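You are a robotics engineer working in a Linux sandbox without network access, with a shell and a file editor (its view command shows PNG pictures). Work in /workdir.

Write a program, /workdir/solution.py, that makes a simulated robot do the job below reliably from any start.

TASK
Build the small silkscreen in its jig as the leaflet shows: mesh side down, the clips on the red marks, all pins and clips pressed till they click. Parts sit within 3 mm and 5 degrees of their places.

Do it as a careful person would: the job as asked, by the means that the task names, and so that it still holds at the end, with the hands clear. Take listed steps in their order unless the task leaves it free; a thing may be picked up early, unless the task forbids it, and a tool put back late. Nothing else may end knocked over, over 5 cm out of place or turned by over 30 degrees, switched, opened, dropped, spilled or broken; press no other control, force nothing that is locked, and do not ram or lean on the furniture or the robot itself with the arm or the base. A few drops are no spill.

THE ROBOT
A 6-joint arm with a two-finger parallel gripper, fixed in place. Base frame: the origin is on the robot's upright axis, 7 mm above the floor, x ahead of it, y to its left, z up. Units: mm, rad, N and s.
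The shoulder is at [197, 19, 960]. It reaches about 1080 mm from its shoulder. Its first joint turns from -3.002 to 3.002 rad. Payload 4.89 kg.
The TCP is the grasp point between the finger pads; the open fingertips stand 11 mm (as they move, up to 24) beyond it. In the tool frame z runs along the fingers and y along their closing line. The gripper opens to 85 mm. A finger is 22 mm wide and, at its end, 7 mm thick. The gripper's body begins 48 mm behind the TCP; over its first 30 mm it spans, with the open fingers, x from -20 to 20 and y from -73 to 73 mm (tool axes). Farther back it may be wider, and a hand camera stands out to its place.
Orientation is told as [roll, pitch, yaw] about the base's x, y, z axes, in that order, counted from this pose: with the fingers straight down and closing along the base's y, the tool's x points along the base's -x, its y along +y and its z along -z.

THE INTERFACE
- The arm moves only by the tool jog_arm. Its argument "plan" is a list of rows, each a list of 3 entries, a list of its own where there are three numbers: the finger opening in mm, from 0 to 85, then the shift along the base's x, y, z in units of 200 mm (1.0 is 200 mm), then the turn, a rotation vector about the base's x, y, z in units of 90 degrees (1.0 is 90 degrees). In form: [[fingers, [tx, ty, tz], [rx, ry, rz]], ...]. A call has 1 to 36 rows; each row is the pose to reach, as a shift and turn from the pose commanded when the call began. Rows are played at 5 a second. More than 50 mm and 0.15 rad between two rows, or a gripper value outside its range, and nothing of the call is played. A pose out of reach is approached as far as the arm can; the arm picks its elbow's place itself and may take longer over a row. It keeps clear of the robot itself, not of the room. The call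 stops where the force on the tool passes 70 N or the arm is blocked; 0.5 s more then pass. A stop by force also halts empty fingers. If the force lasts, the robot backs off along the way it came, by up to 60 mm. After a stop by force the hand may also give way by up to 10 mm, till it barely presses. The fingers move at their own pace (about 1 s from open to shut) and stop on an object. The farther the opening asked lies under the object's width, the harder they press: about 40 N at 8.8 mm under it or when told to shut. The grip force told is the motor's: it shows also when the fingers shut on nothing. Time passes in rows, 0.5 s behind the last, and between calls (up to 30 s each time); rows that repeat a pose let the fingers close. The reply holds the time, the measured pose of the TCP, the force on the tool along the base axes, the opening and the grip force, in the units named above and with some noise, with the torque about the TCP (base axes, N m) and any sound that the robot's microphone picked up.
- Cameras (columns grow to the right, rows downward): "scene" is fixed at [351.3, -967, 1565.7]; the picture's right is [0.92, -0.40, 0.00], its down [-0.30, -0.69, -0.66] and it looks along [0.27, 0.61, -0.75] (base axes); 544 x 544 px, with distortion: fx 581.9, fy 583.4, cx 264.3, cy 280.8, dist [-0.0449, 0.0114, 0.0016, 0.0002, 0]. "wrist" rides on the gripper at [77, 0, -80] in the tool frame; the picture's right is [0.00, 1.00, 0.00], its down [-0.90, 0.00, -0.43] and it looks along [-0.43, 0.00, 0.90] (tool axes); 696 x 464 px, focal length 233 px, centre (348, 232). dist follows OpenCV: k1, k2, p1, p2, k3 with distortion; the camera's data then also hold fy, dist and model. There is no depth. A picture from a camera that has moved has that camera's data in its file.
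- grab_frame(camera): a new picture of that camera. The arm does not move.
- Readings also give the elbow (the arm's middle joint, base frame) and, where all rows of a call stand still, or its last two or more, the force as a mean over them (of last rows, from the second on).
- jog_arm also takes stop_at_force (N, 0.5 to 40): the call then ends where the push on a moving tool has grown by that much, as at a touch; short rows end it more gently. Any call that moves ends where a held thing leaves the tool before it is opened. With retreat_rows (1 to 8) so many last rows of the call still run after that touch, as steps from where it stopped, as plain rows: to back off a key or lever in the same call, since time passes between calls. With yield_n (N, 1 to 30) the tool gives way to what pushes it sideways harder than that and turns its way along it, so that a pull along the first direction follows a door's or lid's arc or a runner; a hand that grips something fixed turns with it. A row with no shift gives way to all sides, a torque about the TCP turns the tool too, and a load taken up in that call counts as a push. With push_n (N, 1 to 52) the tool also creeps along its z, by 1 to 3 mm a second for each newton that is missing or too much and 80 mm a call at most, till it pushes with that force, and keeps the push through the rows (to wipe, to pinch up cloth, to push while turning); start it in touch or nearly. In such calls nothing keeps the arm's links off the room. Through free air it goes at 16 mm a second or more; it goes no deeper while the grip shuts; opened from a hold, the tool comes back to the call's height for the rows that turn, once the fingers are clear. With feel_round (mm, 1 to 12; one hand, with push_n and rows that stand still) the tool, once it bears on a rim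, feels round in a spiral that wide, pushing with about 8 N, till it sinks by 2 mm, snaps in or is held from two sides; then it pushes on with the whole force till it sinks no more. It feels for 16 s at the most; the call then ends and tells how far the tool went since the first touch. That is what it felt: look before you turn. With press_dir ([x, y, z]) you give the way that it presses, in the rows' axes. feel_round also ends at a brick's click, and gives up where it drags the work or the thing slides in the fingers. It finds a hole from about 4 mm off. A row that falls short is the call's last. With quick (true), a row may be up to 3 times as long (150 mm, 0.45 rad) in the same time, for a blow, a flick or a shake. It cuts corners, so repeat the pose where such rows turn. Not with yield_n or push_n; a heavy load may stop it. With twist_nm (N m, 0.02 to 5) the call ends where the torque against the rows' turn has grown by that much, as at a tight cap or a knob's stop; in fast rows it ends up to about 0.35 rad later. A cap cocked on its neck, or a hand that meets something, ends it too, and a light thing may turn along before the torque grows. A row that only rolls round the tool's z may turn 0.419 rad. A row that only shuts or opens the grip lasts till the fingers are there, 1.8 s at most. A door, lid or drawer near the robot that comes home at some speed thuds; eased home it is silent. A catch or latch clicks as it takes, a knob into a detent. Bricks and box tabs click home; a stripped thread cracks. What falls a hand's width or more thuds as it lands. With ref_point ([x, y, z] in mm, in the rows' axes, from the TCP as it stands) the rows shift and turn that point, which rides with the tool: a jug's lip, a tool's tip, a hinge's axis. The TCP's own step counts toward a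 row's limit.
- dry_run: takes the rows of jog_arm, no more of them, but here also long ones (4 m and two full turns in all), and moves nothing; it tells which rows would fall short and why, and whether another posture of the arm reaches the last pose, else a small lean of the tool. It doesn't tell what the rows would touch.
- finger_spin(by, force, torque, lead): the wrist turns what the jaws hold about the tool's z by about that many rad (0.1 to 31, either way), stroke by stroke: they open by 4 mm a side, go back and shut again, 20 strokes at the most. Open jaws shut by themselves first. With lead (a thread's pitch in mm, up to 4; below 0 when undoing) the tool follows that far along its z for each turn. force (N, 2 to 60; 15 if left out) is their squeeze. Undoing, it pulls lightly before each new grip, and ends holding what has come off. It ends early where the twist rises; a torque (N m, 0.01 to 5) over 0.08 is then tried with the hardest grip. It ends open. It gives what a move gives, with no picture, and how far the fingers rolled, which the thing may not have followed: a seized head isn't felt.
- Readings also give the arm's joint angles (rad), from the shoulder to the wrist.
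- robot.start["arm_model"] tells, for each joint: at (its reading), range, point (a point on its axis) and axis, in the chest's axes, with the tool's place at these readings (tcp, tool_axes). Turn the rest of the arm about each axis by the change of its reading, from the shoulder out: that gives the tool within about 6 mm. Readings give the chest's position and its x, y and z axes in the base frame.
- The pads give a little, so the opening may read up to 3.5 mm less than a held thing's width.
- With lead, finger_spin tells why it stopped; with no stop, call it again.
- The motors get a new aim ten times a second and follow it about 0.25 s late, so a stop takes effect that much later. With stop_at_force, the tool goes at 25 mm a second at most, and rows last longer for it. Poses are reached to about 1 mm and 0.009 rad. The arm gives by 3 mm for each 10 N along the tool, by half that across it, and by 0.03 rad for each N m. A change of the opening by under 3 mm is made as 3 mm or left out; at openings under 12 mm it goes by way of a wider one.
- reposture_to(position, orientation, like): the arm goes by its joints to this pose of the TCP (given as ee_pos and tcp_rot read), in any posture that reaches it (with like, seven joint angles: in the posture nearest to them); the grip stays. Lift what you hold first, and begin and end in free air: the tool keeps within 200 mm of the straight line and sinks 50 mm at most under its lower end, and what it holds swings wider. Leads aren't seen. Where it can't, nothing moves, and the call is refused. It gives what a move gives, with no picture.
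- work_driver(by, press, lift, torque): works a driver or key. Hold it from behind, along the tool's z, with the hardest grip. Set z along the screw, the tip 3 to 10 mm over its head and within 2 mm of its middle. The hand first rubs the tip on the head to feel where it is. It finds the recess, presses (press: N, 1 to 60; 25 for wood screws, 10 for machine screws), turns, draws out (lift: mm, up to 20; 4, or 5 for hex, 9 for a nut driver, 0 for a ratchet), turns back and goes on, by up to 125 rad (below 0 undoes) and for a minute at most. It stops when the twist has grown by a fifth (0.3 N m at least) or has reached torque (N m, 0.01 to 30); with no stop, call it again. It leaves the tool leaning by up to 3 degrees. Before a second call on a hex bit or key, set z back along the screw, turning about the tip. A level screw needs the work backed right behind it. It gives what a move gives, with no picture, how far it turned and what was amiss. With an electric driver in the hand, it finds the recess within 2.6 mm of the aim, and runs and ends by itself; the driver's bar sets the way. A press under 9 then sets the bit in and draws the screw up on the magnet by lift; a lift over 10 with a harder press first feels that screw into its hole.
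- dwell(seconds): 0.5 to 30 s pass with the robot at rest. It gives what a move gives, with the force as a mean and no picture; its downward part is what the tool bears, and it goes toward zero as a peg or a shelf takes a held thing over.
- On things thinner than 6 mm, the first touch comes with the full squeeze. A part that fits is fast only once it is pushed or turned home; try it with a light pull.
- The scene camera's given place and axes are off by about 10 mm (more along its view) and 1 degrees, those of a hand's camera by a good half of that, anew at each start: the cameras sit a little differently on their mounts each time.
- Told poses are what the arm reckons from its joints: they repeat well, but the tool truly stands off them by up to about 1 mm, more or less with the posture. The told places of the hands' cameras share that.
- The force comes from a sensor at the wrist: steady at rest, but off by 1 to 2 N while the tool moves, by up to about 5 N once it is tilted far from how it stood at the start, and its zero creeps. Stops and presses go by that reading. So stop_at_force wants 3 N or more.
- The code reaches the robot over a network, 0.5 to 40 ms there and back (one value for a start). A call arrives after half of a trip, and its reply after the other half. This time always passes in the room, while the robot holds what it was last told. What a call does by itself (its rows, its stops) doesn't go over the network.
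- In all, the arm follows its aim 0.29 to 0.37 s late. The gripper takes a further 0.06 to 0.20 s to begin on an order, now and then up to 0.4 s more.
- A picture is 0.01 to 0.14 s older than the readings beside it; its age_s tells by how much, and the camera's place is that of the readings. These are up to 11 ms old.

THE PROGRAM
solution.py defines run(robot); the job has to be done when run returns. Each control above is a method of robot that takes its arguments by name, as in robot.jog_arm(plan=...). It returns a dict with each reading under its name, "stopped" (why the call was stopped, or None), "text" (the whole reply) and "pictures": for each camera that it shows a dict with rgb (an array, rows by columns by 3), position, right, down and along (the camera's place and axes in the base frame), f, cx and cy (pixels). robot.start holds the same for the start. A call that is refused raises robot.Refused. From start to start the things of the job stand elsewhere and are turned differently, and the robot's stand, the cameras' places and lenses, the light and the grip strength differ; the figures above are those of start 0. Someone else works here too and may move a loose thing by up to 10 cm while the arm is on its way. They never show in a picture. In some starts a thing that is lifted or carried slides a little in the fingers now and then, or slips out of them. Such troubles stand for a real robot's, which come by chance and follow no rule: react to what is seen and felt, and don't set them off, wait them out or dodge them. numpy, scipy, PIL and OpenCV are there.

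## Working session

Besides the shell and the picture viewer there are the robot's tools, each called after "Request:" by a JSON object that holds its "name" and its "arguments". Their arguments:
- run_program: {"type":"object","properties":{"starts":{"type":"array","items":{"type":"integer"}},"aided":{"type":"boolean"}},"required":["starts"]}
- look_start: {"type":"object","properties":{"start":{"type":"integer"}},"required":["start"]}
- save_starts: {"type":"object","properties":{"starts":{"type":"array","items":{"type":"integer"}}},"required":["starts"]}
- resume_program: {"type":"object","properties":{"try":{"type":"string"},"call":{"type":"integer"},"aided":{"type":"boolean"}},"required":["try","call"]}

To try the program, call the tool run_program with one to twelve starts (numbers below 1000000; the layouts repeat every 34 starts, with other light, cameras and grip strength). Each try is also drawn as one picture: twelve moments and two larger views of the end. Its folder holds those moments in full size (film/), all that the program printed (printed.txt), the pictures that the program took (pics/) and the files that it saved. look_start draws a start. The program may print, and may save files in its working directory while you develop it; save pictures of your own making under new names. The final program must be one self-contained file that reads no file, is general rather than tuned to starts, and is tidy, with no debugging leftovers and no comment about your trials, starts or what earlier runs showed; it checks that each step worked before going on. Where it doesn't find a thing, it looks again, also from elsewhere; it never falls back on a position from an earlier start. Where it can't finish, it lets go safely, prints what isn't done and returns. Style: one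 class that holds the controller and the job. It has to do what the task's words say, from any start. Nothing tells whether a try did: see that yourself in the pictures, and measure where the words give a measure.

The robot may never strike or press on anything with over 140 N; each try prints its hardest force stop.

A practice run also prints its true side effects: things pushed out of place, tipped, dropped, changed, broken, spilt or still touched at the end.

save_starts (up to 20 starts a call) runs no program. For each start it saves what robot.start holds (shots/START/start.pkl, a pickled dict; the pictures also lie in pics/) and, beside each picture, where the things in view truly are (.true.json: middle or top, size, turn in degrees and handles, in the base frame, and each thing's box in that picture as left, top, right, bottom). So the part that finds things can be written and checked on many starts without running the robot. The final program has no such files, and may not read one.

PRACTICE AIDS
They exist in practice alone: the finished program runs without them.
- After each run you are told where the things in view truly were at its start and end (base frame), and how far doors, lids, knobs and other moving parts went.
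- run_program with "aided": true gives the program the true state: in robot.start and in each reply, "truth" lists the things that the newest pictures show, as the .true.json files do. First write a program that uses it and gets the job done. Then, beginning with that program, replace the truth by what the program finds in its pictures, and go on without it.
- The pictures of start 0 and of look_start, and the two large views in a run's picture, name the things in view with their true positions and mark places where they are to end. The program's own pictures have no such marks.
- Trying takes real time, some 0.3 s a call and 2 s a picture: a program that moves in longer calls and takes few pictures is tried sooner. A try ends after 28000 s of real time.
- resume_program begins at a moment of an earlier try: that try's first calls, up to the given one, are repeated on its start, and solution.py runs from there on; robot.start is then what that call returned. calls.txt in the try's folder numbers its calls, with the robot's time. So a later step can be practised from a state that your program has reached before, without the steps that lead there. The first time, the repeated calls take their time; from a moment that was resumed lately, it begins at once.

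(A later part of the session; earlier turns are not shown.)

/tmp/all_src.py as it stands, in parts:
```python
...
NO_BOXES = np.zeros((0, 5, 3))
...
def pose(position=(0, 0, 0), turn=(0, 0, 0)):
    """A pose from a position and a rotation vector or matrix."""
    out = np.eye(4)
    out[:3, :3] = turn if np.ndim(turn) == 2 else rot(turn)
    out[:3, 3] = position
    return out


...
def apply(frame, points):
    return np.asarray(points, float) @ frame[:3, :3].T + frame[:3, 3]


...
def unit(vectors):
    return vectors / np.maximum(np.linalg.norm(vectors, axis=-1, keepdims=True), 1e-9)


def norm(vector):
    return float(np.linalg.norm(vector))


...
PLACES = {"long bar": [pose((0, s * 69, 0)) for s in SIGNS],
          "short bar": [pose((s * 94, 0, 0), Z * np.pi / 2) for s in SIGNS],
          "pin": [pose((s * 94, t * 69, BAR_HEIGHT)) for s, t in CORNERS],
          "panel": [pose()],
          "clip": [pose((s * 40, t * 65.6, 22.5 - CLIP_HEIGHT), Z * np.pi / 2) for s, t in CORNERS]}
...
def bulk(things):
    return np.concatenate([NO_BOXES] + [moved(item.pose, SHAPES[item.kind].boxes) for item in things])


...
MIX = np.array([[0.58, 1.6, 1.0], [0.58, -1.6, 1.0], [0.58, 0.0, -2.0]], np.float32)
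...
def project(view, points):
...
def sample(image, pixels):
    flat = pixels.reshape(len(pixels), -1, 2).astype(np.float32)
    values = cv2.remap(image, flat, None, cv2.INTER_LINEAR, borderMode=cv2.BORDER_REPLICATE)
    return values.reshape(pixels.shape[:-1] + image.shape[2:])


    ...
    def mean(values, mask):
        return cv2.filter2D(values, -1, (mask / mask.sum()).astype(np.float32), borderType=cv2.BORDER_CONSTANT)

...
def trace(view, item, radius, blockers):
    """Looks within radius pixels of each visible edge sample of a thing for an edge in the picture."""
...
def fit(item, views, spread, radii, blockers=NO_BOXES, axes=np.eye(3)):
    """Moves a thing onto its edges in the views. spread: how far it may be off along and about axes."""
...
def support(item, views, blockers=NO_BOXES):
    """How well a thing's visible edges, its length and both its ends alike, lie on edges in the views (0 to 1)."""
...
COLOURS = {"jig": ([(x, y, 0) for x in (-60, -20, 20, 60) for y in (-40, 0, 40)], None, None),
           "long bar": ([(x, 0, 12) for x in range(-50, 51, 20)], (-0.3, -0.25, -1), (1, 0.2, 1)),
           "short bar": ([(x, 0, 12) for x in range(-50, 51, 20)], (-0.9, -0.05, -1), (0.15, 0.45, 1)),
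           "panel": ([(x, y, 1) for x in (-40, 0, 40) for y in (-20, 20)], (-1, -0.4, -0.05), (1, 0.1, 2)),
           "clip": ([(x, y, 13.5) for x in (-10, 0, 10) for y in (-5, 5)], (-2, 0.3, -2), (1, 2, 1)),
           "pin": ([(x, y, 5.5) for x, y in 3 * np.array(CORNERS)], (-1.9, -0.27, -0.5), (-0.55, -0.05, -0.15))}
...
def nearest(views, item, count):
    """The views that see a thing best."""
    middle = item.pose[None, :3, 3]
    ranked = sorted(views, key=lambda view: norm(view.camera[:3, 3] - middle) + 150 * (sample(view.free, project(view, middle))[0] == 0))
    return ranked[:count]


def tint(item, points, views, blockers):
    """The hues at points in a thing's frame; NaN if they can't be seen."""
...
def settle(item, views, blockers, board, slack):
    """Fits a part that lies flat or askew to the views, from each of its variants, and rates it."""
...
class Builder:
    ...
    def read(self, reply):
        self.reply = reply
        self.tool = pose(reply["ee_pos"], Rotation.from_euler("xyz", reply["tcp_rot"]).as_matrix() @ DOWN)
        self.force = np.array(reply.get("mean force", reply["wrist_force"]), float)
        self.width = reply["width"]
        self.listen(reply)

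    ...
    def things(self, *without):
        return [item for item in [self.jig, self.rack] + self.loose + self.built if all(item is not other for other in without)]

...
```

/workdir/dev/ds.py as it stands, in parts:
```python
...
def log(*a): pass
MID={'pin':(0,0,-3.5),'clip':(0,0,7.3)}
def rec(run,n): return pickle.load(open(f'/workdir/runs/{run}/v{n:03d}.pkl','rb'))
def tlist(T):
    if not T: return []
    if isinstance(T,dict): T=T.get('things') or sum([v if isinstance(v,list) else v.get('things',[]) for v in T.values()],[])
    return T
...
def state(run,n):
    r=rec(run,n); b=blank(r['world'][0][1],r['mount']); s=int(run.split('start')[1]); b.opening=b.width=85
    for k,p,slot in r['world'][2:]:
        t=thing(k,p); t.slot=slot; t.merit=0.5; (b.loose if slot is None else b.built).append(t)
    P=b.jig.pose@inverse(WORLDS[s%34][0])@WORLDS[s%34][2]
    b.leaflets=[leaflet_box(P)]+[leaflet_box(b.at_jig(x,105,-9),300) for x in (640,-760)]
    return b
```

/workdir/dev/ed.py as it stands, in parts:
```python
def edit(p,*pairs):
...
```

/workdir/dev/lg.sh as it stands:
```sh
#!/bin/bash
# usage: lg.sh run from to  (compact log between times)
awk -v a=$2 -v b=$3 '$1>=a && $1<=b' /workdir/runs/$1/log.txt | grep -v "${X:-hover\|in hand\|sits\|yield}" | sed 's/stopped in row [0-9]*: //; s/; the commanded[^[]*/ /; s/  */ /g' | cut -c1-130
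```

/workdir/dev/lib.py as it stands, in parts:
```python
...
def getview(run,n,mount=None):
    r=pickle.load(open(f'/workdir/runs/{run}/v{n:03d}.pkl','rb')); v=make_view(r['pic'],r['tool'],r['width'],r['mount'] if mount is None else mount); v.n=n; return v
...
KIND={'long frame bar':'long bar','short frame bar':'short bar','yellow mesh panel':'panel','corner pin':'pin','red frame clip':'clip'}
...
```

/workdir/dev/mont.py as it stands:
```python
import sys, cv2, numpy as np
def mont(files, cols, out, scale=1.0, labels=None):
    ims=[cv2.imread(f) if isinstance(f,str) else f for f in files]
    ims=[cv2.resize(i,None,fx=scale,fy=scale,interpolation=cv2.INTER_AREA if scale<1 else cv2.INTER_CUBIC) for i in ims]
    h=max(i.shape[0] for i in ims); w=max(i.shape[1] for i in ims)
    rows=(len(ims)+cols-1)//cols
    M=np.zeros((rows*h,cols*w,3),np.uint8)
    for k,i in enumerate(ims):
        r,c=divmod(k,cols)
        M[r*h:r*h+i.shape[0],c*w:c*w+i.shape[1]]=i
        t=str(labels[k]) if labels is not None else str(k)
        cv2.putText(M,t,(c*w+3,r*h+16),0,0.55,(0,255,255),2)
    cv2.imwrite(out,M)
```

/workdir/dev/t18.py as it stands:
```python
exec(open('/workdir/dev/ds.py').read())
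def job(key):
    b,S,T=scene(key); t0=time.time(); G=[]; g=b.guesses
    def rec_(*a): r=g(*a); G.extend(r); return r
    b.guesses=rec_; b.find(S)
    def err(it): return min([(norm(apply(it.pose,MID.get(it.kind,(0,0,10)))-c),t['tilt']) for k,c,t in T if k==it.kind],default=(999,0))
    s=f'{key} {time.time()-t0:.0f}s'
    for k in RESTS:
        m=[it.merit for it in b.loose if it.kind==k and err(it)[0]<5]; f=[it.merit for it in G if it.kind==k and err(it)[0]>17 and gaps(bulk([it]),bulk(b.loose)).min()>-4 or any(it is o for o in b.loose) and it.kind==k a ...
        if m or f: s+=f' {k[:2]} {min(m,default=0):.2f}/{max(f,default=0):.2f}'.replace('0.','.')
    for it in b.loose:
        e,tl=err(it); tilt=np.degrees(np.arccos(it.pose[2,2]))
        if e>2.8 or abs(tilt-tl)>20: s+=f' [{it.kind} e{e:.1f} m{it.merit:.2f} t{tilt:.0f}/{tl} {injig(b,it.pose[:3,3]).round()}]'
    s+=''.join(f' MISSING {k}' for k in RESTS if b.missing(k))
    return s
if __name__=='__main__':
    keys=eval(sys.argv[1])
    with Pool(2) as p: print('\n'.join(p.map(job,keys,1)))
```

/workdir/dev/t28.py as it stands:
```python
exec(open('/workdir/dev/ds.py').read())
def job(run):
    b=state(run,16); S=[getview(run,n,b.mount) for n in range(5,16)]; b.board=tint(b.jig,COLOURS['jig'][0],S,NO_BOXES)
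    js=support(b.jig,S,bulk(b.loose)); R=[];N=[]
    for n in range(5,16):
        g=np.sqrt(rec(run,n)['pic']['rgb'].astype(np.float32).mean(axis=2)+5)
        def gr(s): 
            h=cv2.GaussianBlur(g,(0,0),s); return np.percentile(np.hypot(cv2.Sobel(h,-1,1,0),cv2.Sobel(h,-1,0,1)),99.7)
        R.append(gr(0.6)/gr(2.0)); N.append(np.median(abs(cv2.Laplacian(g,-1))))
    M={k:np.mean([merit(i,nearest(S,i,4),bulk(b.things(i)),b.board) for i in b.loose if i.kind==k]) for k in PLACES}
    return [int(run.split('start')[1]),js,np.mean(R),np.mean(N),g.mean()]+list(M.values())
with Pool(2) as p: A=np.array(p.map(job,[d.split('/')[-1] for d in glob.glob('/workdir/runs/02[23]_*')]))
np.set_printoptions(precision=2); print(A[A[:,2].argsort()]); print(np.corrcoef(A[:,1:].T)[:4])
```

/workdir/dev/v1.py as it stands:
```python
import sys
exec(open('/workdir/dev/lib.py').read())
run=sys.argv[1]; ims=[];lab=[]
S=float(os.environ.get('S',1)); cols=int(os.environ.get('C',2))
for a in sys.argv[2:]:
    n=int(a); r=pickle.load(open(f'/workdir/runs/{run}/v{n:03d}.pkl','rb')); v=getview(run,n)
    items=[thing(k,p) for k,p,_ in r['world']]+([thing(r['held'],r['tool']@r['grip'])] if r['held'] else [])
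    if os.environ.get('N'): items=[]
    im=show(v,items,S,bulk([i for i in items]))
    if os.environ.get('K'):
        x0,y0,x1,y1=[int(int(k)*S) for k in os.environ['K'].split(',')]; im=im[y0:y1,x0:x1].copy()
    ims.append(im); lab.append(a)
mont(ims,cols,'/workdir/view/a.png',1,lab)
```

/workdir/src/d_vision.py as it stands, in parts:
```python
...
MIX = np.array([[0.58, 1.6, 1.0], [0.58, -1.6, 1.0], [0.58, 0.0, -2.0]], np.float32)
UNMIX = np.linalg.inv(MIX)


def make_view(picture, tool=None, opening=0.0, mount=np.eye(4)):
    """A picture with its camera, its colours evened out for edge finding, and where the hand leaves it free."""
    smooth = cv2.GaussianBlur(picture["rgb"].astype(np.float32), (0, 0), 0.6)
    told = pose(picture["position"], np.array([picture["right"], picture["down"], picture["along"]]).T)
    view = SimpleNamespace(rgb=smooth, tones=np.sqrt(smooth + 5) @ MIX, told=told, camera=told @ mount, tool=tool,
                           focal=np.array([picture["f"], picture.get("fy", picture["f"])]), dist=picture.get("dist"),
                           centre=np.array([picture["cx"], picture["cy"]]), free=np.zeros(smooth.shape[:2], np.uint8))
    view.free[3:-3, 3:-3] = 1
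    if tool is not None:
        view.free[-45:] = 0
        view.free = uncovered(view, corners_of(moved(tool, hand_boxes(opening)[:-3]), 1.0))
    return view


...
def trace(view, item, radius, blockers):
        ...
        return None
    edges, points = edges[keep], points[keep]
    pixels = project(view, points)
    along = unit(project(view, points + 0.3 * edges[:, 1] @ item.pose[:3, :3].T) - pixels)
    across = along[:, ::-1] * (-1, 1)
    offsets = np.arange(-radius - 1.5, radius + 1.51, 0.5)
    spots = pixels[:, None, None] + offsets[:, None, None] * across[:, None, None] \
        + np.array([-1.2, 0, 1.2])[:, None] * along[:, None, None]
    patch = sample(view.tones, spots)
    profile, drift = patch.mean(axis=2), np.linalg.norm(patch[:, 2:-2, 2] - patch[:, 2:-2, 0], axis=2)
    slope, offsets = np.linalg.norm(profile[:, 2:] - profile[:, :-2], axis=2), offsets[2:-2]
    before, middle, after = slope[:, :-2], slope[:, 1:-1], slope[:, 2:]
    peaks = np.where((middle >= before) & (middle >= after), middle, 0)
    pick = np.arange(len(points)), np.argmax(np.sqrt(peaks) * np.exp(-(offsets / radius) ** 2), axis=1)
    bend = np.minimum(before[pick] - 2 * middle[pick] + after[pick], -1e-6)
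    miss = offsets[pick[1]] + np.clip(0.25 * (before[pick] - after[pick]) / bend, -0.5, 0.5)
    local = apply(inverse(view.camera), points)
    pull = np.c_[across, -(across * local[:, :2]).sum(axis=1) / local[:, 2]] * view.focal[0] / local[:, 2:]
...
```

```bash
cd /workdir && dev/lg.sh 023_start61 0 2000 | head -40; python dev/t28.py | tail -40
```

```text
 53 found lo 0.64 lo 0.64 sh 0.70 sh 0.65 cl 0.63 cl 0.62 cl 0.59 cl 0.55 pi 0.43 pi 0.41 pi 0.40 pi 0.40 pa 0.61 missing [] 5 15
 81 inspect long bar [16, 17] merit 0.54 tilt 0.2 [-173.87 16.66 -8.93] T [-0.3 -0.4 -0.1] tilt 0/0
 81 round merit 0.54 tilt 0.1 [-173.84 16.64 -8.91] T [-0.2 -0.4 -0.1] tilt 0/0
 81 way cost 1.3 slot 0 lean 11/11 cam high 32 38
 112 shut short -0.1 22.1 37.9
 120 put (0, 0) short 0.6 [ 0.2 -0.8 3.3]
 141 inspect long bar [22, 23] merit 0.56 tilt 1.5 [-217.57 7.3 -8.85] T [-0.9 -0.4 -0.1] tilt 0/1
 141 round merit 0.75 tilt 166.8 [-325.53 0.64 16.37] T [ 10.7 -105.9 -5.6] tilt 0/167
 172 inspect long bar [24, 25] merit 0.20 tilt 169.5 [-325.27 -0.78 13.63] T [ 12.2 -106. -2.8] tilt 0/170
 172 round merit 0.63 tilt 1.7 [-217.69 7.53 -8.56] T [-1.1 -1.1 -0.4] tilt 0/2
 202 inspect long bar [26, 27] merit 0.53 tilt 1.4 [-216.96 7.42 -8.79] T [-1. -0.3 -0.2] tilt 0/1
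 202 round merit 0.84 tilt 107.1 [-335.77 0.64 21.17] T [ 10.8 -108.8 -17.2] tilt 0/107
 202 TROUBLE a long bar isn't where it was None [-168.43 6.43 111.32]
 290 found sh 0.63 sh 0.62 cl 0.71 cl 0.61 cl 0.59 cl 0.57 pi 0.51 pi 0.46 pi 0.35 pa 0.59 lo 0.48 pi 0.29 missing [] 28 42
 300 inspect long bar [45, 46] merit 0.55 tilt 0.8 [-217.41 7.4 -8.74] T [-1. -0.3 -0.2] tilt 0/1
 300 round merit 0.59 tilt 164.1 [-332.52 -4.57 17.06] T [ 16.9 -117.6 -6.4] tilt 0/164
 333 inspect long bar [47, 48] merit 0.18 tilt 14.1 [-333.85 -11.44 -11.22] T [ 24.4 -113.7 2.5] tilt 0/14
 333 round merit 0.80 tilt 178.4 [-218.4 -0.68 11.56] T [ 7.1 -0.8 -0.5] tilt 0/178
 364 inspect long bar [49, 50] merit 0.25 tilt 1.6 [-217.16 -0.91 -8.13] T [ 7.4 -0.1 -0.8] tilt 0/2
 364 round merit 0.83 tilt 107.9 [-336.43 -0.7 21.12] T [ 12.2 -109.5 -17. ] tilt 0/108
 364 TROUBLE a long bar isn't where it was None [-268.58 -0.89 111.02]
 456 found sh 0.74 sh 0.67 cl 0.67 cl 0.63 cl 0.54 cl 0.52 pi 0.40 pi 0.38 pi 0.35 pa 0.59 lo 0.45 pi 0.43 missing [] 51 65
 465 inspect long bar [68, 69] merit 0.57 tilt 0.5 [-217.17 7.41 -8.88] T [-1. -0.3 -0.1] tilt 0/1
 465 round merit 0.59 tilt 5.1 [-321.8 6.43 11.84] T [ 4.4 -104. -20.8] tilt 0/5
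 497 inspect long bar [70, 71] merit 0.16 tilt 7.9 [-320.49 10.93 11.32] T [ -0.4 -104.8 -20.2] tilt 0/8
 497 round merit 0.62 tilt 1.8 [-217.21 7.31 -8.72] T [-0.8 -0.6 -0.3] tilt 0/2
 529 inspect long bar [72, 73] merit 0.57 tilt 1.4 [-216.84 7.16 -8.88] T [-0.7 -0.1 -0.1] tilt 0/1
 529 round merit 0.81 tilt 106.5 [-335.31 -0.49 21.28] T [ 11.9 -108.3 -17.4] tilt 0/107
 529 TROUBLE a long bar isn't where it was None [-267.52 6.77 110.32]
 619 found sh 0.69 sh 0.67 cl 0.67 cl 0.58 cl 0.54 cl 0.51 pi 0.47 pi 0.43 pi 0.41 pi 0.37 pa 0.58 missing ['long bar'] 74 88
 619 TROUBLE a long bar wasn't found None [ 1.16 19.39 120.42]
 688 found sh 0.69 sh 0.68 cl 0.63 cl 0.59 cl 0.55 cl 0.52 pi 0.41 pi 0.41 pi 0.38 pi 0.36 pa 0.55 lo 0.38 missing [] 91 105
 698 inspect long bar [108, 109] merit 0.35 tilt 93.9 [-226.24 7.22 1.04] T [-0.9 0.7 0.7] tilt 0/94
 698 round merit 0.83 tilt 166.6 [-326.09 0.03 15.42] T [ 11.3 -106.4 -4.7] tilt 0/167
 729 inspect long bar [110, 111] merit 0.25 tilt 169.6 [-324.97 -0.61 13.25] T [ 12.2 -105.7 -2.4] tilt 0/170
 729 round merit 0.44 tilt 93.8 [-209.02 8.6 2.54] T [-2.1 -2.1 -0.9] tilt 0/94
 760 inspect long bar [112, 113] merit 0.26 tilt 86.1 [-227.88 9.05 1.37] T [-2.6 -1. -1. ] tilt 0/86
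 760 round merit 0.87 tilt 107.2 [-335.91 2.79 21.62] T [ 8.8 -109.1 -17.6] tilt 0/107
 760 TROUBLE a long bar isn't where it was None [-269.31 9.26 111.52]
 850 found sh 0.73 sh 0.66 cl 0.65 cl 0.62 cl 0.59 pi 0.39 pi 0.38 pi 0.37 pi 0.36 pa 0.59 lo 0.41 cl 0.46 missing [] 114 128
[[53.    0.8   1.66  0.18 11.07  0.69  0.67  0.5   0.62  0.61]
 [56.    0.75  1.67  0.08 11.43  0.68  0.68  0.51  0.59  0.61]
 [61.    0.75  1.68  0.13  9.46  0.64  0.67  0.4   0.61  0.6 ]
 [64.    0.78  1.7   0.26  9.66  0.65  0.71  0.48  0.63  0.55]
 [12.    0.81  1.73  0.14  9.64  0.68  0.76  0.44  0.69  0.67]
 [52.    0.79  1.78  0.1   9.96  0.72  0.79  0.44  0.65  0.61]
 [58.    0.82  1.85  0.22  9.83  0.75  0.78  0.44  0.67  0.7 ]
 [60.    0.85  1.86  0.12 10.45  0.78  0.76  0.54  0.74  0.72]
 [54.    0.84  1.86  0.12 10.78  0.76  0.8   0.5   0.68  0.66]
 [ 9.    0.83  1.87  0.25  9.37  0.78  0.79  0.54  0.71  0.67]
 [13.    0.81  1.89  0.24  9.39  0.79  0.81  0.57  0.71  0.69]
 [17.    0.84  1.91  0.1   9.36  0.82  0.8   0.53  0.76  0.72]
 [65.    0.87  1.91  0.19  9.74  0.82  0.82  0.55  0.79  0.71]
 [ 6.    0.86  1.95  0.17  9.57  0.87  0.84  0.62  0.8   0.71]
 [14.    0.84  1.97  0.26 10.28  0.83  0.85  0.53  0.79  0.66]
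 [ 4.    0.85  1.98  0.12 10.56  0.82  0.84  0.51  0.71  0.66]
 [11.    0.82  2.    0.25 11.02  0.84  0.83  0.57  0.76  0.67]
 [ 3.    0.85  2.01  0.23  9.86  0.79  0.86  0.56  0.83  0.75]
 [55.    0.82  2.01  0.26 11.    0.83  0.8   0.52  0.79  0.68]
 [10.    0.87  2.09  0.28 10.53  0.9   0.87  0.64  0.85  0.78]
 [29.    0.85  2.18  0.14 10.28  0.9   0.91  0.7   0.88  0.75]
 [59.    0.89  2.23  0.16  8.72  0.91  0.88  0.65  0.88  0.77]
 [ 1.    0.85  2.27  0.17 10.03  0.89  0.9   0.69  0.88  0.74]
 [57.    0.88  2.36  0.14 10.1   0.91  0.84  0.63  0.86  0.74]]
[[ 1.    0.82  0.15 -0.19  0.89  0.82  0.74  0.87  0.85]
 [ 0.82  1.    0.13 -0.13  0.92  0.88  0.84  0.92  0.8 ]
 [ 0.15  0.13  1.   -0.03  0.18  0.2   0.14  0.23  0.12]
 [-0.19 -0.13 -0.03  1.   -0.08 -0.19 -0.06 -0.2  -0.24]]
```

```bash
cd /workdir && cat dev/lib.py | head -40; cat > dev/t29.py <<'EOF'
exec(open('/workdir/dev/ds.py').read())
def job(run):
    R=[]
    for n in range(0,70,2):
        g=np.sqrt(rec(run,n)['pic']['rgb'].astype(np.float32).mean(axis=2)+5)
        def gr(s): 
            h=cv2.GaussianBlur(g,(0,0),s); return np.percentile(np.hypot(cv2.Sobel(h,-1,1,0),cv2.Sobel(h,-1,0,1)),99.7)
        R.append(gr(0.6)/gr(2.0))
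    return run,np.percentile(R,[0,10,50,90,100]).round(2),np.round(R[0],2)
with Pool(2) as p:
    for r in p.map(job,['023_start%d'%s for s in (53,56,61,64,52,60,55,59,57)]): print(*r)
EOF
python dev/t29.py; N=1 python dev/v1.py 023_start61 22 23
```

```text
import sys,glob,pickle,time,json,os
sys.path.insert(0,'/workdir/dev')
from mont import mont
_src=''.join(open(_f).read() for _f in sorted(glob.glob('/workdir/src/*.py'))); open('/tmp/all_src.py','w').write(_src); exec(compile(_src,'/tmp/all_src.py','exec'))
np.set_printoptions(precision=3,suppress=True,linewidth=170)
def oldviews(run):
    out=[]
    for f in sorted(glob.glob(f'/workdir/runs/{run}/v*.pkl')):
        r=pickle.load(open(f,'rb'))
        if r['pic']['rgb'].shape[1]==696: out.append(make_view(r['pic'],pose(r['p'],r['R']),r['g']))
    return out
def show(view,items=(),S=1.5,blockers=np.zeros((0,5,3)),hand=False,radius=1.5,crop=None,half=60):
    im=((np.clip(view.rgb,0,255)[:,:,::-1]/255)**0.8*255).astype(np.uint8)
    if hand: im[view.free==0,0]=150
    o=np.zeros(2); size=(int(im.shape[1]*S),int(im.shape[0]*S))
    if crop is not None: o=project(view,np.array(crop,float))-half; size=(int(2*half*S),)*2
    im=cv2.warpAffine(im,np.array([[S,0,-o[0]*S],[0,S,-o[1]*S]]),size,flags=cv2.INTER_CUBIC)
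    for it in items:
        s=trace(view,it,radius,blockers)
        if s is None: continue
        for u,m,g in zip(project(view,s.points),s.miss,s.strength):
            c=(0,255,0) if abs(m)<0.8 and g>0.3 else (255,0,255)
            cv2.circle(im,tuple(np.round((u-o)*S).astype(int).tolist()),1,c,-1)
    return im

def getview(run,n,mount=None):
    r=pickle.load(open(f'/workdir/runs/{run}/v{n:03d}.pkl','rb')); v=make_view(r['pic'],r['tool'],r['width'],r['mount'] if mount is None else mount); v.n=n; return v
def truth(s): return json.load(open(f'/workdir/shots/{s%34}/pics/000_scene.true.json'))['things']
def survey_run(s): return '%03d_start%d'%(10 if s<12 else 11 if s<23 else 12,s)
def load_survey(s):
    run=survey_run(s); st=pickle.load(open(f'/workdir/runs/{run}/state.pkl','rb'))
    return st,[getview(run,n,st['mount']) for n in st['survey']]
KIND={'long frame bar':'long bar','short frame bar':'short bar','yellow mesh panel':'panel','corner pin':'pin','red frame clip':'clip'}
def parts(s): return [(KIND[t['name']],np.array(t['centre']),t) for t in truth(s) if t['name'] in KIND]
023_start53 [1.5  1.59 1.67 1.75 1.78] 1.69
023_start56 [1.55 1.59 1.66 1.74 1.77] 1.65
023_start61 [1.6  1.64 1.71 1.75 1.79] 1.74
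023_start64 [1.59 1.64 1.7  1.75 1.78] 1.69
023_start52 [1.7  1.77 1.81 1.88 1.96] 1.8
023_start60 [1.75 1.8  1.85 1.96 2.  ] 1.87
023_start55 [1.86 1.91 2.   2.07 2.15] 2.05
023_start59 [2.01 2.14 2.23 2.31 2.43] 2.34
023_start57 [2.25 2.27 2.35 2.5  2.55] 2.54
```

View /workdir/view/a.png

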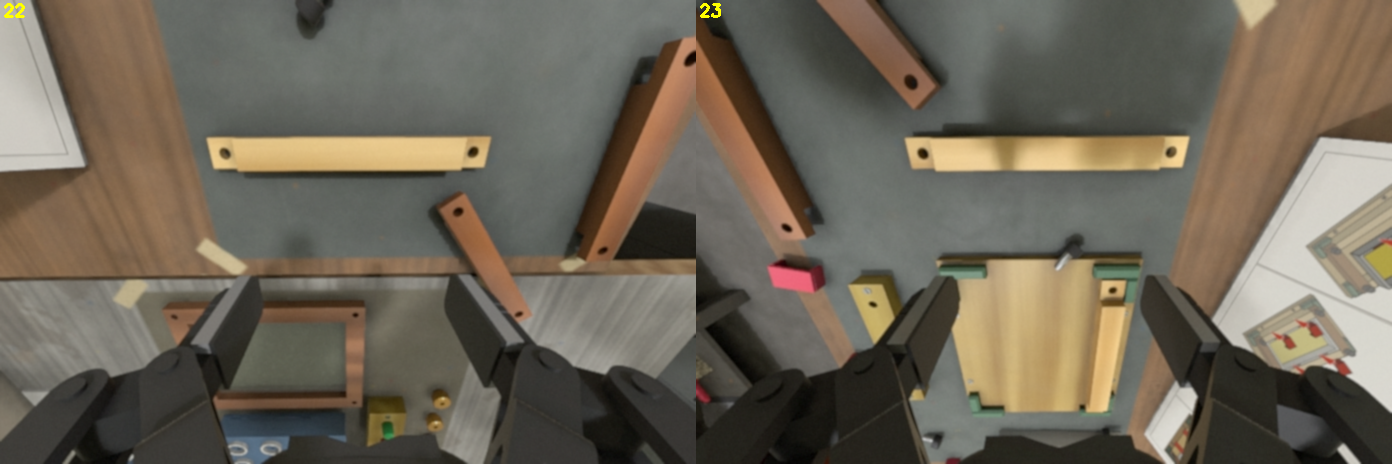

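```bash
cd /workdir && cat > dev/t30.py <<'EOF'
exec(open('/workdir/dev/ds.py').read())
_mv=make_view
def mk(K,SG,B=0.6):
    def make(picture,*a):
        rgb=picture['rgb'].astype(np.float32); g=np.sqrt(rgb.mean(axis=2)+5)
        def gr(s): 
            h=cv2.GaussianBlur(g,(0,0),s); return np.percentile(np.hypot(cv2.Sobel(h,-1,1,0),cv2.Sobel(h,-1,0,1)),99.7)
        amt=K*max(0,2.25/(gr(0.6)/gr(2.0))-1)
        v=_mv(picture,*a); v.tones=(v.tones+amt*(cv2.GaussianBlur(v.tones,(0,0),B)-cv2.GaussianBlur(v.tones,(0,0),SG))).astype(np.float32); return v
    return make
def job(a):
    run,par=a; globals()['make_view']=mk(*par)
    b=state(run,16); S=[getview(run,n,b.mount) for n in range(5,16)]; b.board=tint(b.jig,COLOURS['jig'][0],S,NO_BOXES)
    js=support(b.jig,S,bulk(b.loose)); E={k:[] for k in PLACES}; M={k:[] for k in PLACES}
    T=[t for n in range(5,16) for t in tlist(rec(run,n)['truth']) if t['name'] in KIND]
    for i in b.loose:
        settle(i,nearest(S,i,4),bulk(b.things(i)),b.board,3); M[i.kind].append(i.merit)
        E[i.kind].append(min(norm(np.array(t['centre'])-apply(i.pose,MID.get(i.kind,(0,0,10)))) for t in T if KIND[t['name']]==i.kind))
    return [js]+[np.mean(M[k]) for k in PLACES]+[np.median(E[k]) for k in PLACES]
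with Pool(2) as p:
  for par in eval(sys.argv[1]):
    print(par,np.mean(p.map(job,[('023_start%d'%s,par) for s in (53,56,61,64)]),axis=0).round(2))
  print('sharp',np.mean(p.map(job,[('023_start%d'%s,(0,1)) for s in (59,57)]),axis=0).round(2))
EOF
python dev/t30.py "[(0,1.5),(3,1.5),(6,1.5),(9,1.5),(6,1.1),(12,1.1),(6,1.1,0.1),(10,1.1,0.1),(4,2.2)]"
```

```text
(0, 1.5) [0.77 0.67 0.68 0.48 0.62 0.6  0.66 0.88 1.35 1.07 0.8 ]
(3, 1.5) [0.77 0.68 0.7  0.51 0.62 0.61 0.66 0.88 1.28 1.07 0.8 ]
(6, 1.5) [0.77 0.69 0.71 0.54 0.63 0.62 0.66 0.88 1.28 1.06 0.79]
(9, 1.5) [0.77 0.69 0.71 0.55 0.63 0.63 0.66 0.87 1.45 1.06 0.79]
(6, 1.1) [0.77 0.68 0.7  0.53 0.62 0.62 0.66 0.88 1.29 1.07 0.8 ]
(12, 1.1) [0.77 0.69 0.71 0.55 0.62 0.63 0.66 0.88 1.45 1.07 0.79]
(6, 1.1, 0.1) [0.77 0.68 0.7  0.55 0.62 0.63 0.66 0.88 1.27 1.08 0.79]
(10, 1.1, 0.1) [0.76 0.69 0.71 0.56 0.62 0.64 0.65 0.88 1.45 1.08 0.79]
(4, 2.2) [0.78 0.69 0.7  0.52 0.63 0.62 0.66 0.88 1.28 1.06 0.8 ]
sharp [0.89 0.91 0.86 0.66 0.87 0.75 0.78 0.75 0.86 0.88 0.83]
```

```bash
cd /workdir && cat > dev/t31.py <<'EOF'
exec(open('/workdir/dev/ds.py').read())
def job(a):
    run,gam=a
    b=state(run,16); S=[getview(run,n,b.mount) for n in range(5,16)]
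    for v,n in zip(S,range(5,16)):
        rgb=rec(run,n)['pic']['rgb'].astype(np.float32)+5
        v.tones=cv2.GaussianBlur((rgb/110)**gam*(110**.5)*0.5/gam,(0,0),0.6)@MIX
    B=[]
    for i in b.loose:
        if i.kind!='long bar': continue
        V=nearest(S,i,3); fit(i,V,(2,2,.5,.01,.01,.05),(3,2,1.5))
        for v in V:
            s=trace(v,i,1.5,bulk(b.things(i)))
            if s is None: continue
            px=project(v,s.points); along=unit(project(v,s.points+0.3*s.edges[:,1]@i.pose[:3,:3].T)-px); ac=along[:,::-1]*(-1,1)
            d=np.log(sample(v.rgb,px+3*ac).mean(axis=1)/sample(v.rgb,px-3*ac).mean(axis=1))
            B+=list((s.miss*np.sign(d))[abs(d)>0.5])
    return np.median(B),np.std(B)
with Pool(2) as p:
  for g in (0.5,1,1.5,2.2):
    print(g,np.round(p.map(job,[('023_start%d'%s,g) for s in (53,56,61,64,60,59,57)]),2).T)
EOF
python dev/t31.py
```

```text
0.5 [[-0.52 -0.47 -0.5  -0.51 -0.3  -0.02  0.03]
 [ 0.36  0.37  0.45  0.35  0.29  0.24  0.23]]
1 [[-0.32 -0.31 -0.32 -0.35 -0.18  0.    0.04]
 [ 0.29  0.28  0.34  0.28  0.28  0.21  0.24]]
1.5 [[-0.16 -0.15 -0.12 -0.16 -0.07  0.02  0.06]
 [ 0.25  0.25  0.26  0.25  0.29  0.21  0.24]]
2.2 [[ 0.01 -0.    0.06  0.02  0.05  0.07  0.09]
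 [ 0.25  0.25  0.25  0.26  0.26  0.2   0.24]]
```

```bash
cd /workdir && cp -r src /tmp/src_023 && cat dev/ed.py && python - <<'EOF'
exec(open('/workdir/dev/ed.py').read())
edit('d_vision.py',
('''    smooth = cv2.GaussianBlur(picture["rgb"].astype(np.float32), (0, 0), 0.6)
''','''    light = cv2.GaussianBlur((picture["rgb"].astype(np.float32) + 5) ** GAMMA, (0, 0), 0.6)
    smooth = light ** (1 / GAMMA) - 5
'''),
('SimpleNamespace(rgb=smooth, tones','SimpleNamespace(light=light, rgb=smooth, tones'),
('UNMIX = np.linalg.inv(MIX)\n','UNMIX = np.linalg.inv(MIX)\nGAMMA = 2.2\nLINEAR = float(__import__("os").environ.get("LIN", 99))\n'),
('''    patch = sample(view.tones, spots)
''','''    if radius <= LINEAR:
        patch = sample(view.light, spots)
        patch = patch * (patch.mean(axis=(1, 2), keepdims=True) ** (0.5 / GAMMA - 1) * 0.5 / GAMMA) @ MIX
    else:
        patch = sample(view.tones, spots)
'''))
EOF
for l in 0 2 99; do LIN=$l python dev/t30.py "[(0,1.5),(6,1.5)]"; done
```

```text
def edit(p,*pairs):
    p='/workdir/src/'+p; s=open(p).read()
    for a,b in pairs:
        if isinstance(a,tuple):
            i=s.index(a[0]); j=s.index(a[1],i+1) if a[1] else len(s); s=s[:i]+b+s[j:]
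        else:
            assert a in s,a; s=s.replace(a,b)
    open(p,'w').write(s)
(0, 1.5) [0.74 0.61 0.63 0.47 0.57 0.55 0.7  0.9  1.47 1.15 0.82]
(6, 1.5) [0.74 0.64 0.65 0.53 0.59 0.57 0.69 0.9  1.48 1.15 0.82]
sharp [0.85 0.86 0.84 0.64 0.77 0.72 0.8  0.74 0.83 0.96 0.83]
(0, 1.5) [0.73 0.86 0.84 0.44 0.86 0.7  0.74 0.8  1.17 0.82 0.8 ]
(6, 1.5) [0.73 0.86 0.84 0.44 0.86 0.7  0.74 0.8  1.16 0.82 0.8 ]
sharp [0.89 0.89 0.84 0.55 0.89 0.66 0.78 0.78 0.92 0.9  0.79]
(0, 1.5) [0.73 0.86 0.84 0.44 0.86 0.7  0.74 0.8  1.16 0.82 0.81]
(6, 1.5) [0.73 0.86 0.84 0.44 0.86 0.7  0.74 0.8  1.16 0.82 0.81]
sharp [0.89 0.89 0.84 0.53 0.89 0.66 0.78 0.78 0.99 0.9  0.8 ]
```

```bash
cd /workdir && python - <<'EOF'
exec(open('/workdir/dev/ed.py').read())
edit('d_vision.py',
('''    smooth = light ** (1 / GAMMA) - 5
''','''    smooth = cv2.GaussianBlur(picture["rgb"].astype(np.float32), (0, 0), 0.6)
'''),
('if radius <= LINEAR:','if LINEAR and item.kind != "pin":'))
EOF
for l in 0 1; do LIN=$l python dev/t18.py "[('023_start%d'%s,5,15) for s in (53,56,61,64,52,60,59,57)]"; done
```

```text
('023_start53', 5, 15) 93s pa .61/.09 lo .65/.00 sh .55/.26 cl .48/.22 pi .43/.15
('023_start56', 5, 15) 17s pa .58/.08 lo .67/.00 sh .67/.22 cl .57/.08 pi .46/.20
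('023_start61', 5, 15) 17s pa .62/.06 lo .64/.00 sh .65/.09 cl .52/.11 pi .40/.18
('023_start64', 5, 15) 17s pa .64/.04 lo .64/.00 sh .67/.13 cl .53/.14 pi .44/.17
('023_start52', 5, 15) 55s pa .66/.07 lo .69/.00 sh .72/.22 cl .49/.23 pi .44/.23 [clip e3.4 m0.61 t1/0 [ 286. -178.   -9.]] [pin e3.2 m0.48 t95/92 [ 172. -157.   -1.]] [panel e2.8 m0.66 t0/0 [246. -15.  -9.]] [clip e3.1 m0.49 t1/0 [ 182. -213.   -9.]] [pin e5.3 m0.32 t105/106 [ 61. 110.   1.]]
('023_start60', 5, 15) 91s pa .55/.08 lo .61/.00 sh .52/.32 cl .48/.22 pi .36/.17
('023_start59', 5, 15) 17s pa .83/.09 lo .84/.00 sh .80/.23 cl .65/.11 pi .57/.27
('023_start57', 5, 15) 17s pa .64/.10 lo .79/.00 sh .79/.23 cl .56/.11 pi .41/.22
('023_start53', 5, 15) 40s pa .78/.09 lo .75/.00 sh .60/.11 cl .51/.25 pi .43/.18
('023_start56', 5, 15) 17s pa .84/.09 lo .83/.00 sh .84/.26 cl .64/.08 pi .46/.20
('023_start61', 5, 15) 17s pa .88/.07 lo .83/.00 sh .78/.09 cl .58/.12 pi .40/.18
('023_start64', 5, 15) 17s pa .87/.03 lo .78/.00 sh .80/.11 cl .64/.15 pi .44/.16
('023_start52', 5, 15) 34s pa .86/.07 lo .76/.00 sh .84/.25 cl .56/.06 pi .44/.24 [clip e3.5 m0.65 t1/0 [ 286. -179.  -10.]] [clip e2.9 m0.56 t0/0 [ 181. -213.  -10.]] [pin e3.2 m0.48 t95/92 [ 172. -157.   -1.]] [pin e5.3 m0.32 t105/106 [ 61. 110.   1.]]
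('023_start60', 5, 15) 100s pa .58/.08 lo .63/.00 sh .53/.33 cl .43/.21 pi .36/.19
('023_start59', 5, 15) 16s pa .88/.08 lo .84/.00 sh .76/.24 cl .63/.11 pi .57/.27
('023_start57', 5, 15) 41s pa .65/.10 lo .77/.00 sh .76/.22 cl .45/.34 pi .41/.22
```

```bash
cd /workdir && X=yield dev/lg.sh 023_start52 0 760 | grep -v "way cost\|shut\|press" | cut -c1-125 | awk 'NR<14 || $1>590'; grep -h inspect runs/023_start60/log.txt | sed 's/  */ /g' | cut -c1-120 | head -12
```

```text
 55 found lo 0.75 lo 0.68 sh 0.83 sh 0.75 cl 0.69 cl 0.62 cl 0.58 cl 0.53 pi 0.49 pi 0.47 pi 0.42 pa 0.65 pi 0.38 missing [] 
 95 inspect long bar [16, 17] merit 0.70 tilt 0.3 [-161.36 -6.86 -8.75] T [-0.9 -1.5 0.1] tilt 0/0
 98 hover 18 [0.07 0.09 0.03] support 0.79
 108 in hand 19 [-0. -0.06 0.06] -0.00 sure 0.77 w 22.0 T [-1.6 -0.7 0.6] tilt 0/0
 111 put (0, 0) short 0.5 [-1. -0.2 3.1]
 123 sits [20, 21] [-0.21 69.38 0.24] [0.1 0.1 0.4 0.4] support 0.81
 132 inspect long bar [22, 23] merit 0.74 tilt 0.4 [-290.87 109.29 -9.13] T [-1.4 -1.9 0.4] tilt 0/0
 135 hover 24 [-0.04 0.34 0.06] support 0.84
 146 in hand 25 [-0.01 -0.09 0.13] -0.00 sure 0.77 w 22.0 T [-1.8 -0.2 0.3] tilt 0/0
 149 put (0, 0) short -0.1 [-0.1 0.3 2.3]
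 162 sits [26, 27] [ -0.41 -69.41 0.39] [0.28 0.28 0.49 0.49] support 0.75
 170 inspect short bar [28, 29] merit 0.84 tilt 0.2 [-269.3 -209.93 -9.09] T [-1.5 -1. 0.4] tilt 0/0
 174 hover 30 [ 0.05 -0.02 0.02] support 0.74
 607 found cl 0.71 cl 0.65 cl 0.62 cl 0.60 pa 0.67 missing [] 75 89
 628 inspect panel [90, 91] merit 0.59 tilt 0.4 [253.35 43.96 -8.97] T [-2.5 -1.4 0.3] tilt 0/0
 628 round merit 0.58 tilt 0.4 [253.34 43.95 -8.96] T [-2.5 -1.4 0.3] tilt 0/0
 640 hover 92 [-0.03 -0.04 0. ] support 0.59
 648 in hand 93 [ 0.01 0.15 -0.55] 0.01 sure 0.76 w 5.9 T [-1.4 -1.1 -0. ] tilt 0/0
 652 put (0, 0) short -1.0 [-0.3 0.6 1.6]
 670 sits [94, 95] [-0.01 -0. -0.61] [-0.33 -0.19 -1.03 -0.9 ] support 0.65
 678 inspect clip [96, 97] merit 0.63 tilt 0.3 [ 181.35 -213.07 -8.32] T [-2.1 -0.4 0.3] tilt 0/0
 680 hover 98 [ 0.66 -0.01 0.01] support 0.60
 693 in hand 99 [-0.02 -0.28 -0.19] -0.03 sure 0.70 w 36.4 T [-1.2 -1.6 0. ] tilt 0/0
 696 put (0, 0) short 1.3 [-0.5 0.4 4.9]
 726 inspect clip [100, 101] merit 0.71 tilt 0.7 [ 285.99 -178.26 -8.95] T [-2.7 -0.9 1. ] tilt 0/1
 727 hover 102 [ 0.02 -0.16 -0.01] support 0.59
 736 in hand 103 [ 0. -0. 1.76] -0.40 sure 0.74 w 36.4 T [-1.1 -1. 0.8] tilt 1/0
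 736 SLID
 739 put (0, 0) short 6.8 [-0.6 0. 0.5]
 743 put (1, 0) short 6.7 [-0.5 -0.8 0.8]
 747 put (-1, 0) short 6.8 [-0.2 -0.4 0.6]
 751 put (0, 1) short 6.9 [-0.2 -0.5 0.7]
 755 put (0, -1) short 6.8 [-0.2 -0.6 0.9]
 759 put (2, 0) short 6.8 [-1.1 -0.3 0.7]
 85 inspect long bar [16, 17] merit 0.75 tilt 0.6 [-199.73 0.61 -8.76] T [ 0.5 -0.2 -0.7] tilt 0/1
 124 inspect long bar [22, 23] merit 0.81 tilt 0.1 [-144.17 -5.83 -8.78] T [-0.1 -0.4 -0.7] tilt 0/0
 162 inspect short bar [28, 29] merit 0.87 tilt 0.3 [-324.59 -227.15 -9.23] T [ 0.7 -0.4 -0.2] tilt 0/0
 199 inspect short bar [34, 35] merit 0.91 tilt 0.7 [-231.99 -152.66 -9.04] T [-0.2 -0.4 -0.4] tilt 0/1
 243 inspect pin [40, 41] merit 0.45 tilt 88.0 [-277.64 121.33 -2.75] T [-0.3 -0.9 1.4] tilt 92/88
 282 inspect pin [44, 45] merit 0.55 tilt 91.8 [-250.88 -134.79 -1.08] T [-0.1 -0.6 -0.5] tilt 92/92
 336 inspect pin [48, 49] merit 0.52 tilt 78.5 [ -53.96 -214.55 -1.38] T [ 0.5 -0.3 -0.4] tilt 76/79
 384 inspect pin [52, 53] merit 0.67 tilt 77.1 [ -92.95 -213.26 -1.61] T [-0.5 -0.8 -0.1] tilt 76/77
 428 inspect pin [56, 57] merit 0.43 tilt 74.2 [-120.45 -137.03 -1.34] T [-0.4 0. -0.2] tilt 76/74
 540 inspect panel [75, 76] merit 0.73 tilt 0.4 [221.92 25.4 -9.03] T [ 0.5 -0.5 0.5] tilt 0/0
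 584 inspect clip [81, 82] merit 0.68 tilt 0.2 [ 178.01 -147.26 -8.74] T [-0.1 -0.9 -0. ] tilt 0/0
 619 inspect clip [85, 86] merit 0.70 tilt 0.7 [ 83.18 -216.17 -8.71] T [-0.5 -0.5 -0.1] tilt 0/1
```

```bash
cd /workdir && grep -B1 SLID runs/0[12][0-9]_*/log.txt | grep "in hand" | sed 's/runs\///; s/\/log.txt//; s/  */ /g' | cut -c1-140 | tail -50; N=1 S=2.5 K=250,230,450,400 C=3 python dev/v1.py 023_start52 99 103
```

```text
016_start28- 316 in hand 58 [-1.06 1.79 0.04] sure 0.96 w 15.6 T [-0.2 -0.8 -0.3] tilt 1/0
016_start28- 389 in hand 78 [-1.61 2.36 0.05] sure 0.97 w 15.6 T [ 0.2 -0.4 -0.6] tilt 0/0
016_start28- 458 in hand 86 [-0.85 1.65 0.03] sure 0.95 w 15.2 T [ 0. -0.6 -0.8] tilt 0/0
016_start3- 302 in hand 66 [-1.13 2.26 0.05] sure 0.89 w 15.5 T [1.5 1.8 0.2] tilt 2/0
016_start3- 478 in hand 100 [0.67 2.1 0.02] sure 1.00 w 15.1 T [ 1. 0.8 -1.5] tilt 1/0
016_start3- 518 in hand 104 [-0.9 1.29 0.06] sure 0.85 w 15.5 T [0.9 1.5 1.1] tilt 77/76
016_start3- 639 in hand 124 [-3.93 3.36 -0.1 ] sure 0.89 w 36.4 T [ 1.1 1.2 -0.1] tilt 0/0
016_start7- 273 in hand 64 [-3.42 3.74 0.03] sure 0.90 w 15.6 T [ 0.7 -0.5 -0.7] tilt 180/180
016_start7- 383 in hand 89 [-3.03 5.85 -0.06] sure 0.79 w 15.9 T [-0.3 -0.1 -2.1] tilt 92/92
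016_start7- 464 in hand 111 [-1.05 1.3 0.01] sure 0.76 w 15.6 T [0.4 0. 0.9] tilt 75/76
016_start7- 613 in hand 129 [-2.08 3.13 -0.07] sure 0.88 w 15.6 T [ 0.6 -0.5 -0.1] tilt 92/92
016_start8- 330 in hand 69 [-1.14 1.7 0.03] sure 0.98 w 15.7 T [-0.9 -0.5 -0.3] tilt 1/0
016_start8- 488 in hand 100 [-1.08 1.39 0.04] sure 0.84 w 16.0 T [-0.6 1.5 0.9] tilt 76/76
016_start8- 560 in hand 109 [-1.88 3.09 0.13] sure 0.90 w 15.4 T [ 0. -0.2 0.6] tilt 0/0
020_start15- 284 in hand 61 [ 0.02 -0.44 -1.73] -0.01 sure 0.74 w 22.1 T [-0.4 -0.5 -2.3] tilt 0/0
020_start15- 816 in hand 126 [-0.33 -0.09 0.23] -0.32 sure 0.83 w 23.5 T [-0.4 -0. -1.2] tilt 0/0
020_start15- 846 in hand 130 [-0.04 1.54 -1.12] -0.04 sure 0.67 w 36.4 T [-0.2 0. -3.8] tilt 1/0
020_start28- 601 in hand 91 [-0. 0.19 -4.56] 0.00 sure 0.62 w 6.0 T [-0.3 0.3 -6.4] tilt 2/0
021_start29- 215 in hand 37 [-0.22 -1.68 -1.06] -0.00 sure 0.83 w 22.1 T [-0.4 -1.5 -1.9] tilt 125/125
021_start29- 262 in hand 41 [ 0.03 0.07 -5.8 ] 0.05 sure 0.65 w 22.1 T [ -0.7 0.1 -11.1] tilt 178/0
021_start5- 510 in hand 59 [ 0.07 -0.53 -2.2 ] 0.01 sure 0.79 w 22.1 T [-0.1 -0.7 -3.2] tilt 0/0
021_start7- 974 in hand 112 [ 0. -0.01 -1.77] 0.21 sure 0.96 w 24.0 T [ 0.1 0.1 -0.8] tilt 180/180
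021_start7-1138 in hand 140 [-0.01 0. 2.09] -0.11 sure 0.77 w 36.3 T [-0.4 0.3 -0.4] tilt 1/0
022_start1- 389 in hand 55 [ 0. 0. -0.81] 0.30 sure 0.91 w 15.6 T [-1.4 1.5 -0. ] tilt 16/0
022_start10- 672 in hand 85 [-0.65 -0.12 0.47] -0.36 sure 0.88 w 24.0 T [ 0.3 0.6 -0.4] tilt 1/0
022_start11- 131 in hand 25 [-0.01 -0.16 -3.07] -0.01 sure 0.73 w 22.1 T [-0. -0.5 -4.2] tilt 1/0
022_start12- 453 in hand 60 [-0. -0. -0.34] 0.14 sure 0.62 w 15.5 T [-0.7 0.5 0.1] tilt 2/0
022_start14- 199 in hand 43 [-0.02 -0.47 -2.83] -0.00 sure 0.70 w 22.0 T [-0.5 0.4 -3.9] tilt 0/0
022_start14- 733 in hand 105 [-0. 0. -1.11] -0.33 sure 0.90 w 23.6 T [-0.5 0.9 -1.6] tilt 0/0
022_start17- 354 in hand 51 [ 0.79 0.14 -0.57] 0.22 sure 0.67 w 16.0 T [-0.7 0.2 -2.4] tilt 91/92
022_start3- 663 in hand 99 [-0.04 1.52 -1.06] 0.03 sure 0.79 w 36.4 T [ 0.1 1.3 -1.7] tilt 1/0
022_start6- 477 in hand 76 [ 0. -0.01 0.01] -0.15 sure 0.78 w 16.1 T [0.5 0.2 0.4] tilt 91/91
022_start6- 558 in hand 84 [-0. -0. -2.44] 0.05 sure 0.89 w 15.6 T [-0.2 0.4 -2.1] tilt 0/0
023_start52- 263 in hand 43 [-0. -0. -0.12] 0.12 sure 0.62 w 16.0 T [-1.7 -1.7 -0.1] tilt 3/0
023_start52- 736 in hand 103 [ 0. -0. 1.76] -0.40 sure 0.74 w 36.4 T [-1.1 -1. 0.8] tilt 1/0
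023_start52- 856 in hand 122 [-0.01 0. 3.01] -0.49 sure 0.72 w 36.4 T [-1.5 -1.2 0.2] tilt 0/0
023_start52- 975 in hand 141 [-0. 0. 2.21] -0.42 sure 0.74 w 36.4 T [-1.9 -1.6 0.1] tilt 1/0
023_start52-1188 in hand 168 [-0.5 -0.04 0.33] -0.35 sure 0.87 w 23.9 T [-0.7 -0.6 -0.1] tilt 1/0
023_start54- 462 in hand 81 [ 0. -0. -2.] 0.33 sure 0.84 w 15.6 T [-1.2 -1.5 -2.1] tilt 16/0
023_start55- 262 in hand 43 [-0.21 -0.02 0.15] -0.13 sure 0.84 w 16.0 T [-0.8 0.1 0.5] tilt 76/76
023_start56- 478 in hand 76 [-0. 0. -2.62] -0.15 sure 0.54 w 15.7 T [ 0.9 1.1 -0.9] tilt 2/0
023_start56- 743 in hand 106 [-0.96 -0.12 0.72] -0.35 sure 0.87 w 24.0 T [0.1 0.3 0.7] tilt 1/0
023_start58- 95 in hand 19 [ 0.62 0.07 -1.58] -0.00 sure 0.60 w 21.9 T [ 0.4 0.3 -1.8] tilt 1/0
023_start58- 332 in hand 51 [0.01 0. 0. ] 0.29 sure 0.72 w 15.9 T [-0.1 -0.9 0.2] tilt 3/0
023_start59- 523 in hand 70 [-0. 0.28 -4.5 ] 0.00 sure 0.71 w 6.1 T [ 0.5 0.4 -4.9] tilt 2/0
023_start60- 455 in hand 59 [-0. -0. -1.66] 0.08 sure 0.80 w 15.5 T [-1. -0.2 -1.3] tilt 2/0
023_start64- 224 in hand 31 [-0.4 0.03 -2.79] 0.03 sure 0.75 w 22.1 T [-0.1 -0.3 -1.7] tilt 1/0
023_start64- 304 in hand 43 [ 0. 0. -1.28] -0.14 sure 0.53 w 15.7 T [-0.4 0.2 0.3] tilt 0/0
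023_start64- 359 in hand 47 [-0. 0. -1.63] 0.04 sure 0.62 w 15.7 T [ 0.9 0.2 -0.3] tilt 76/76
023_start64- 398 in hand 51 [-0. 0. -2.18] 0.08 sure 0.63 w 15.2 T [ 0.5 0.1 -2. ] tilt 0/0
```

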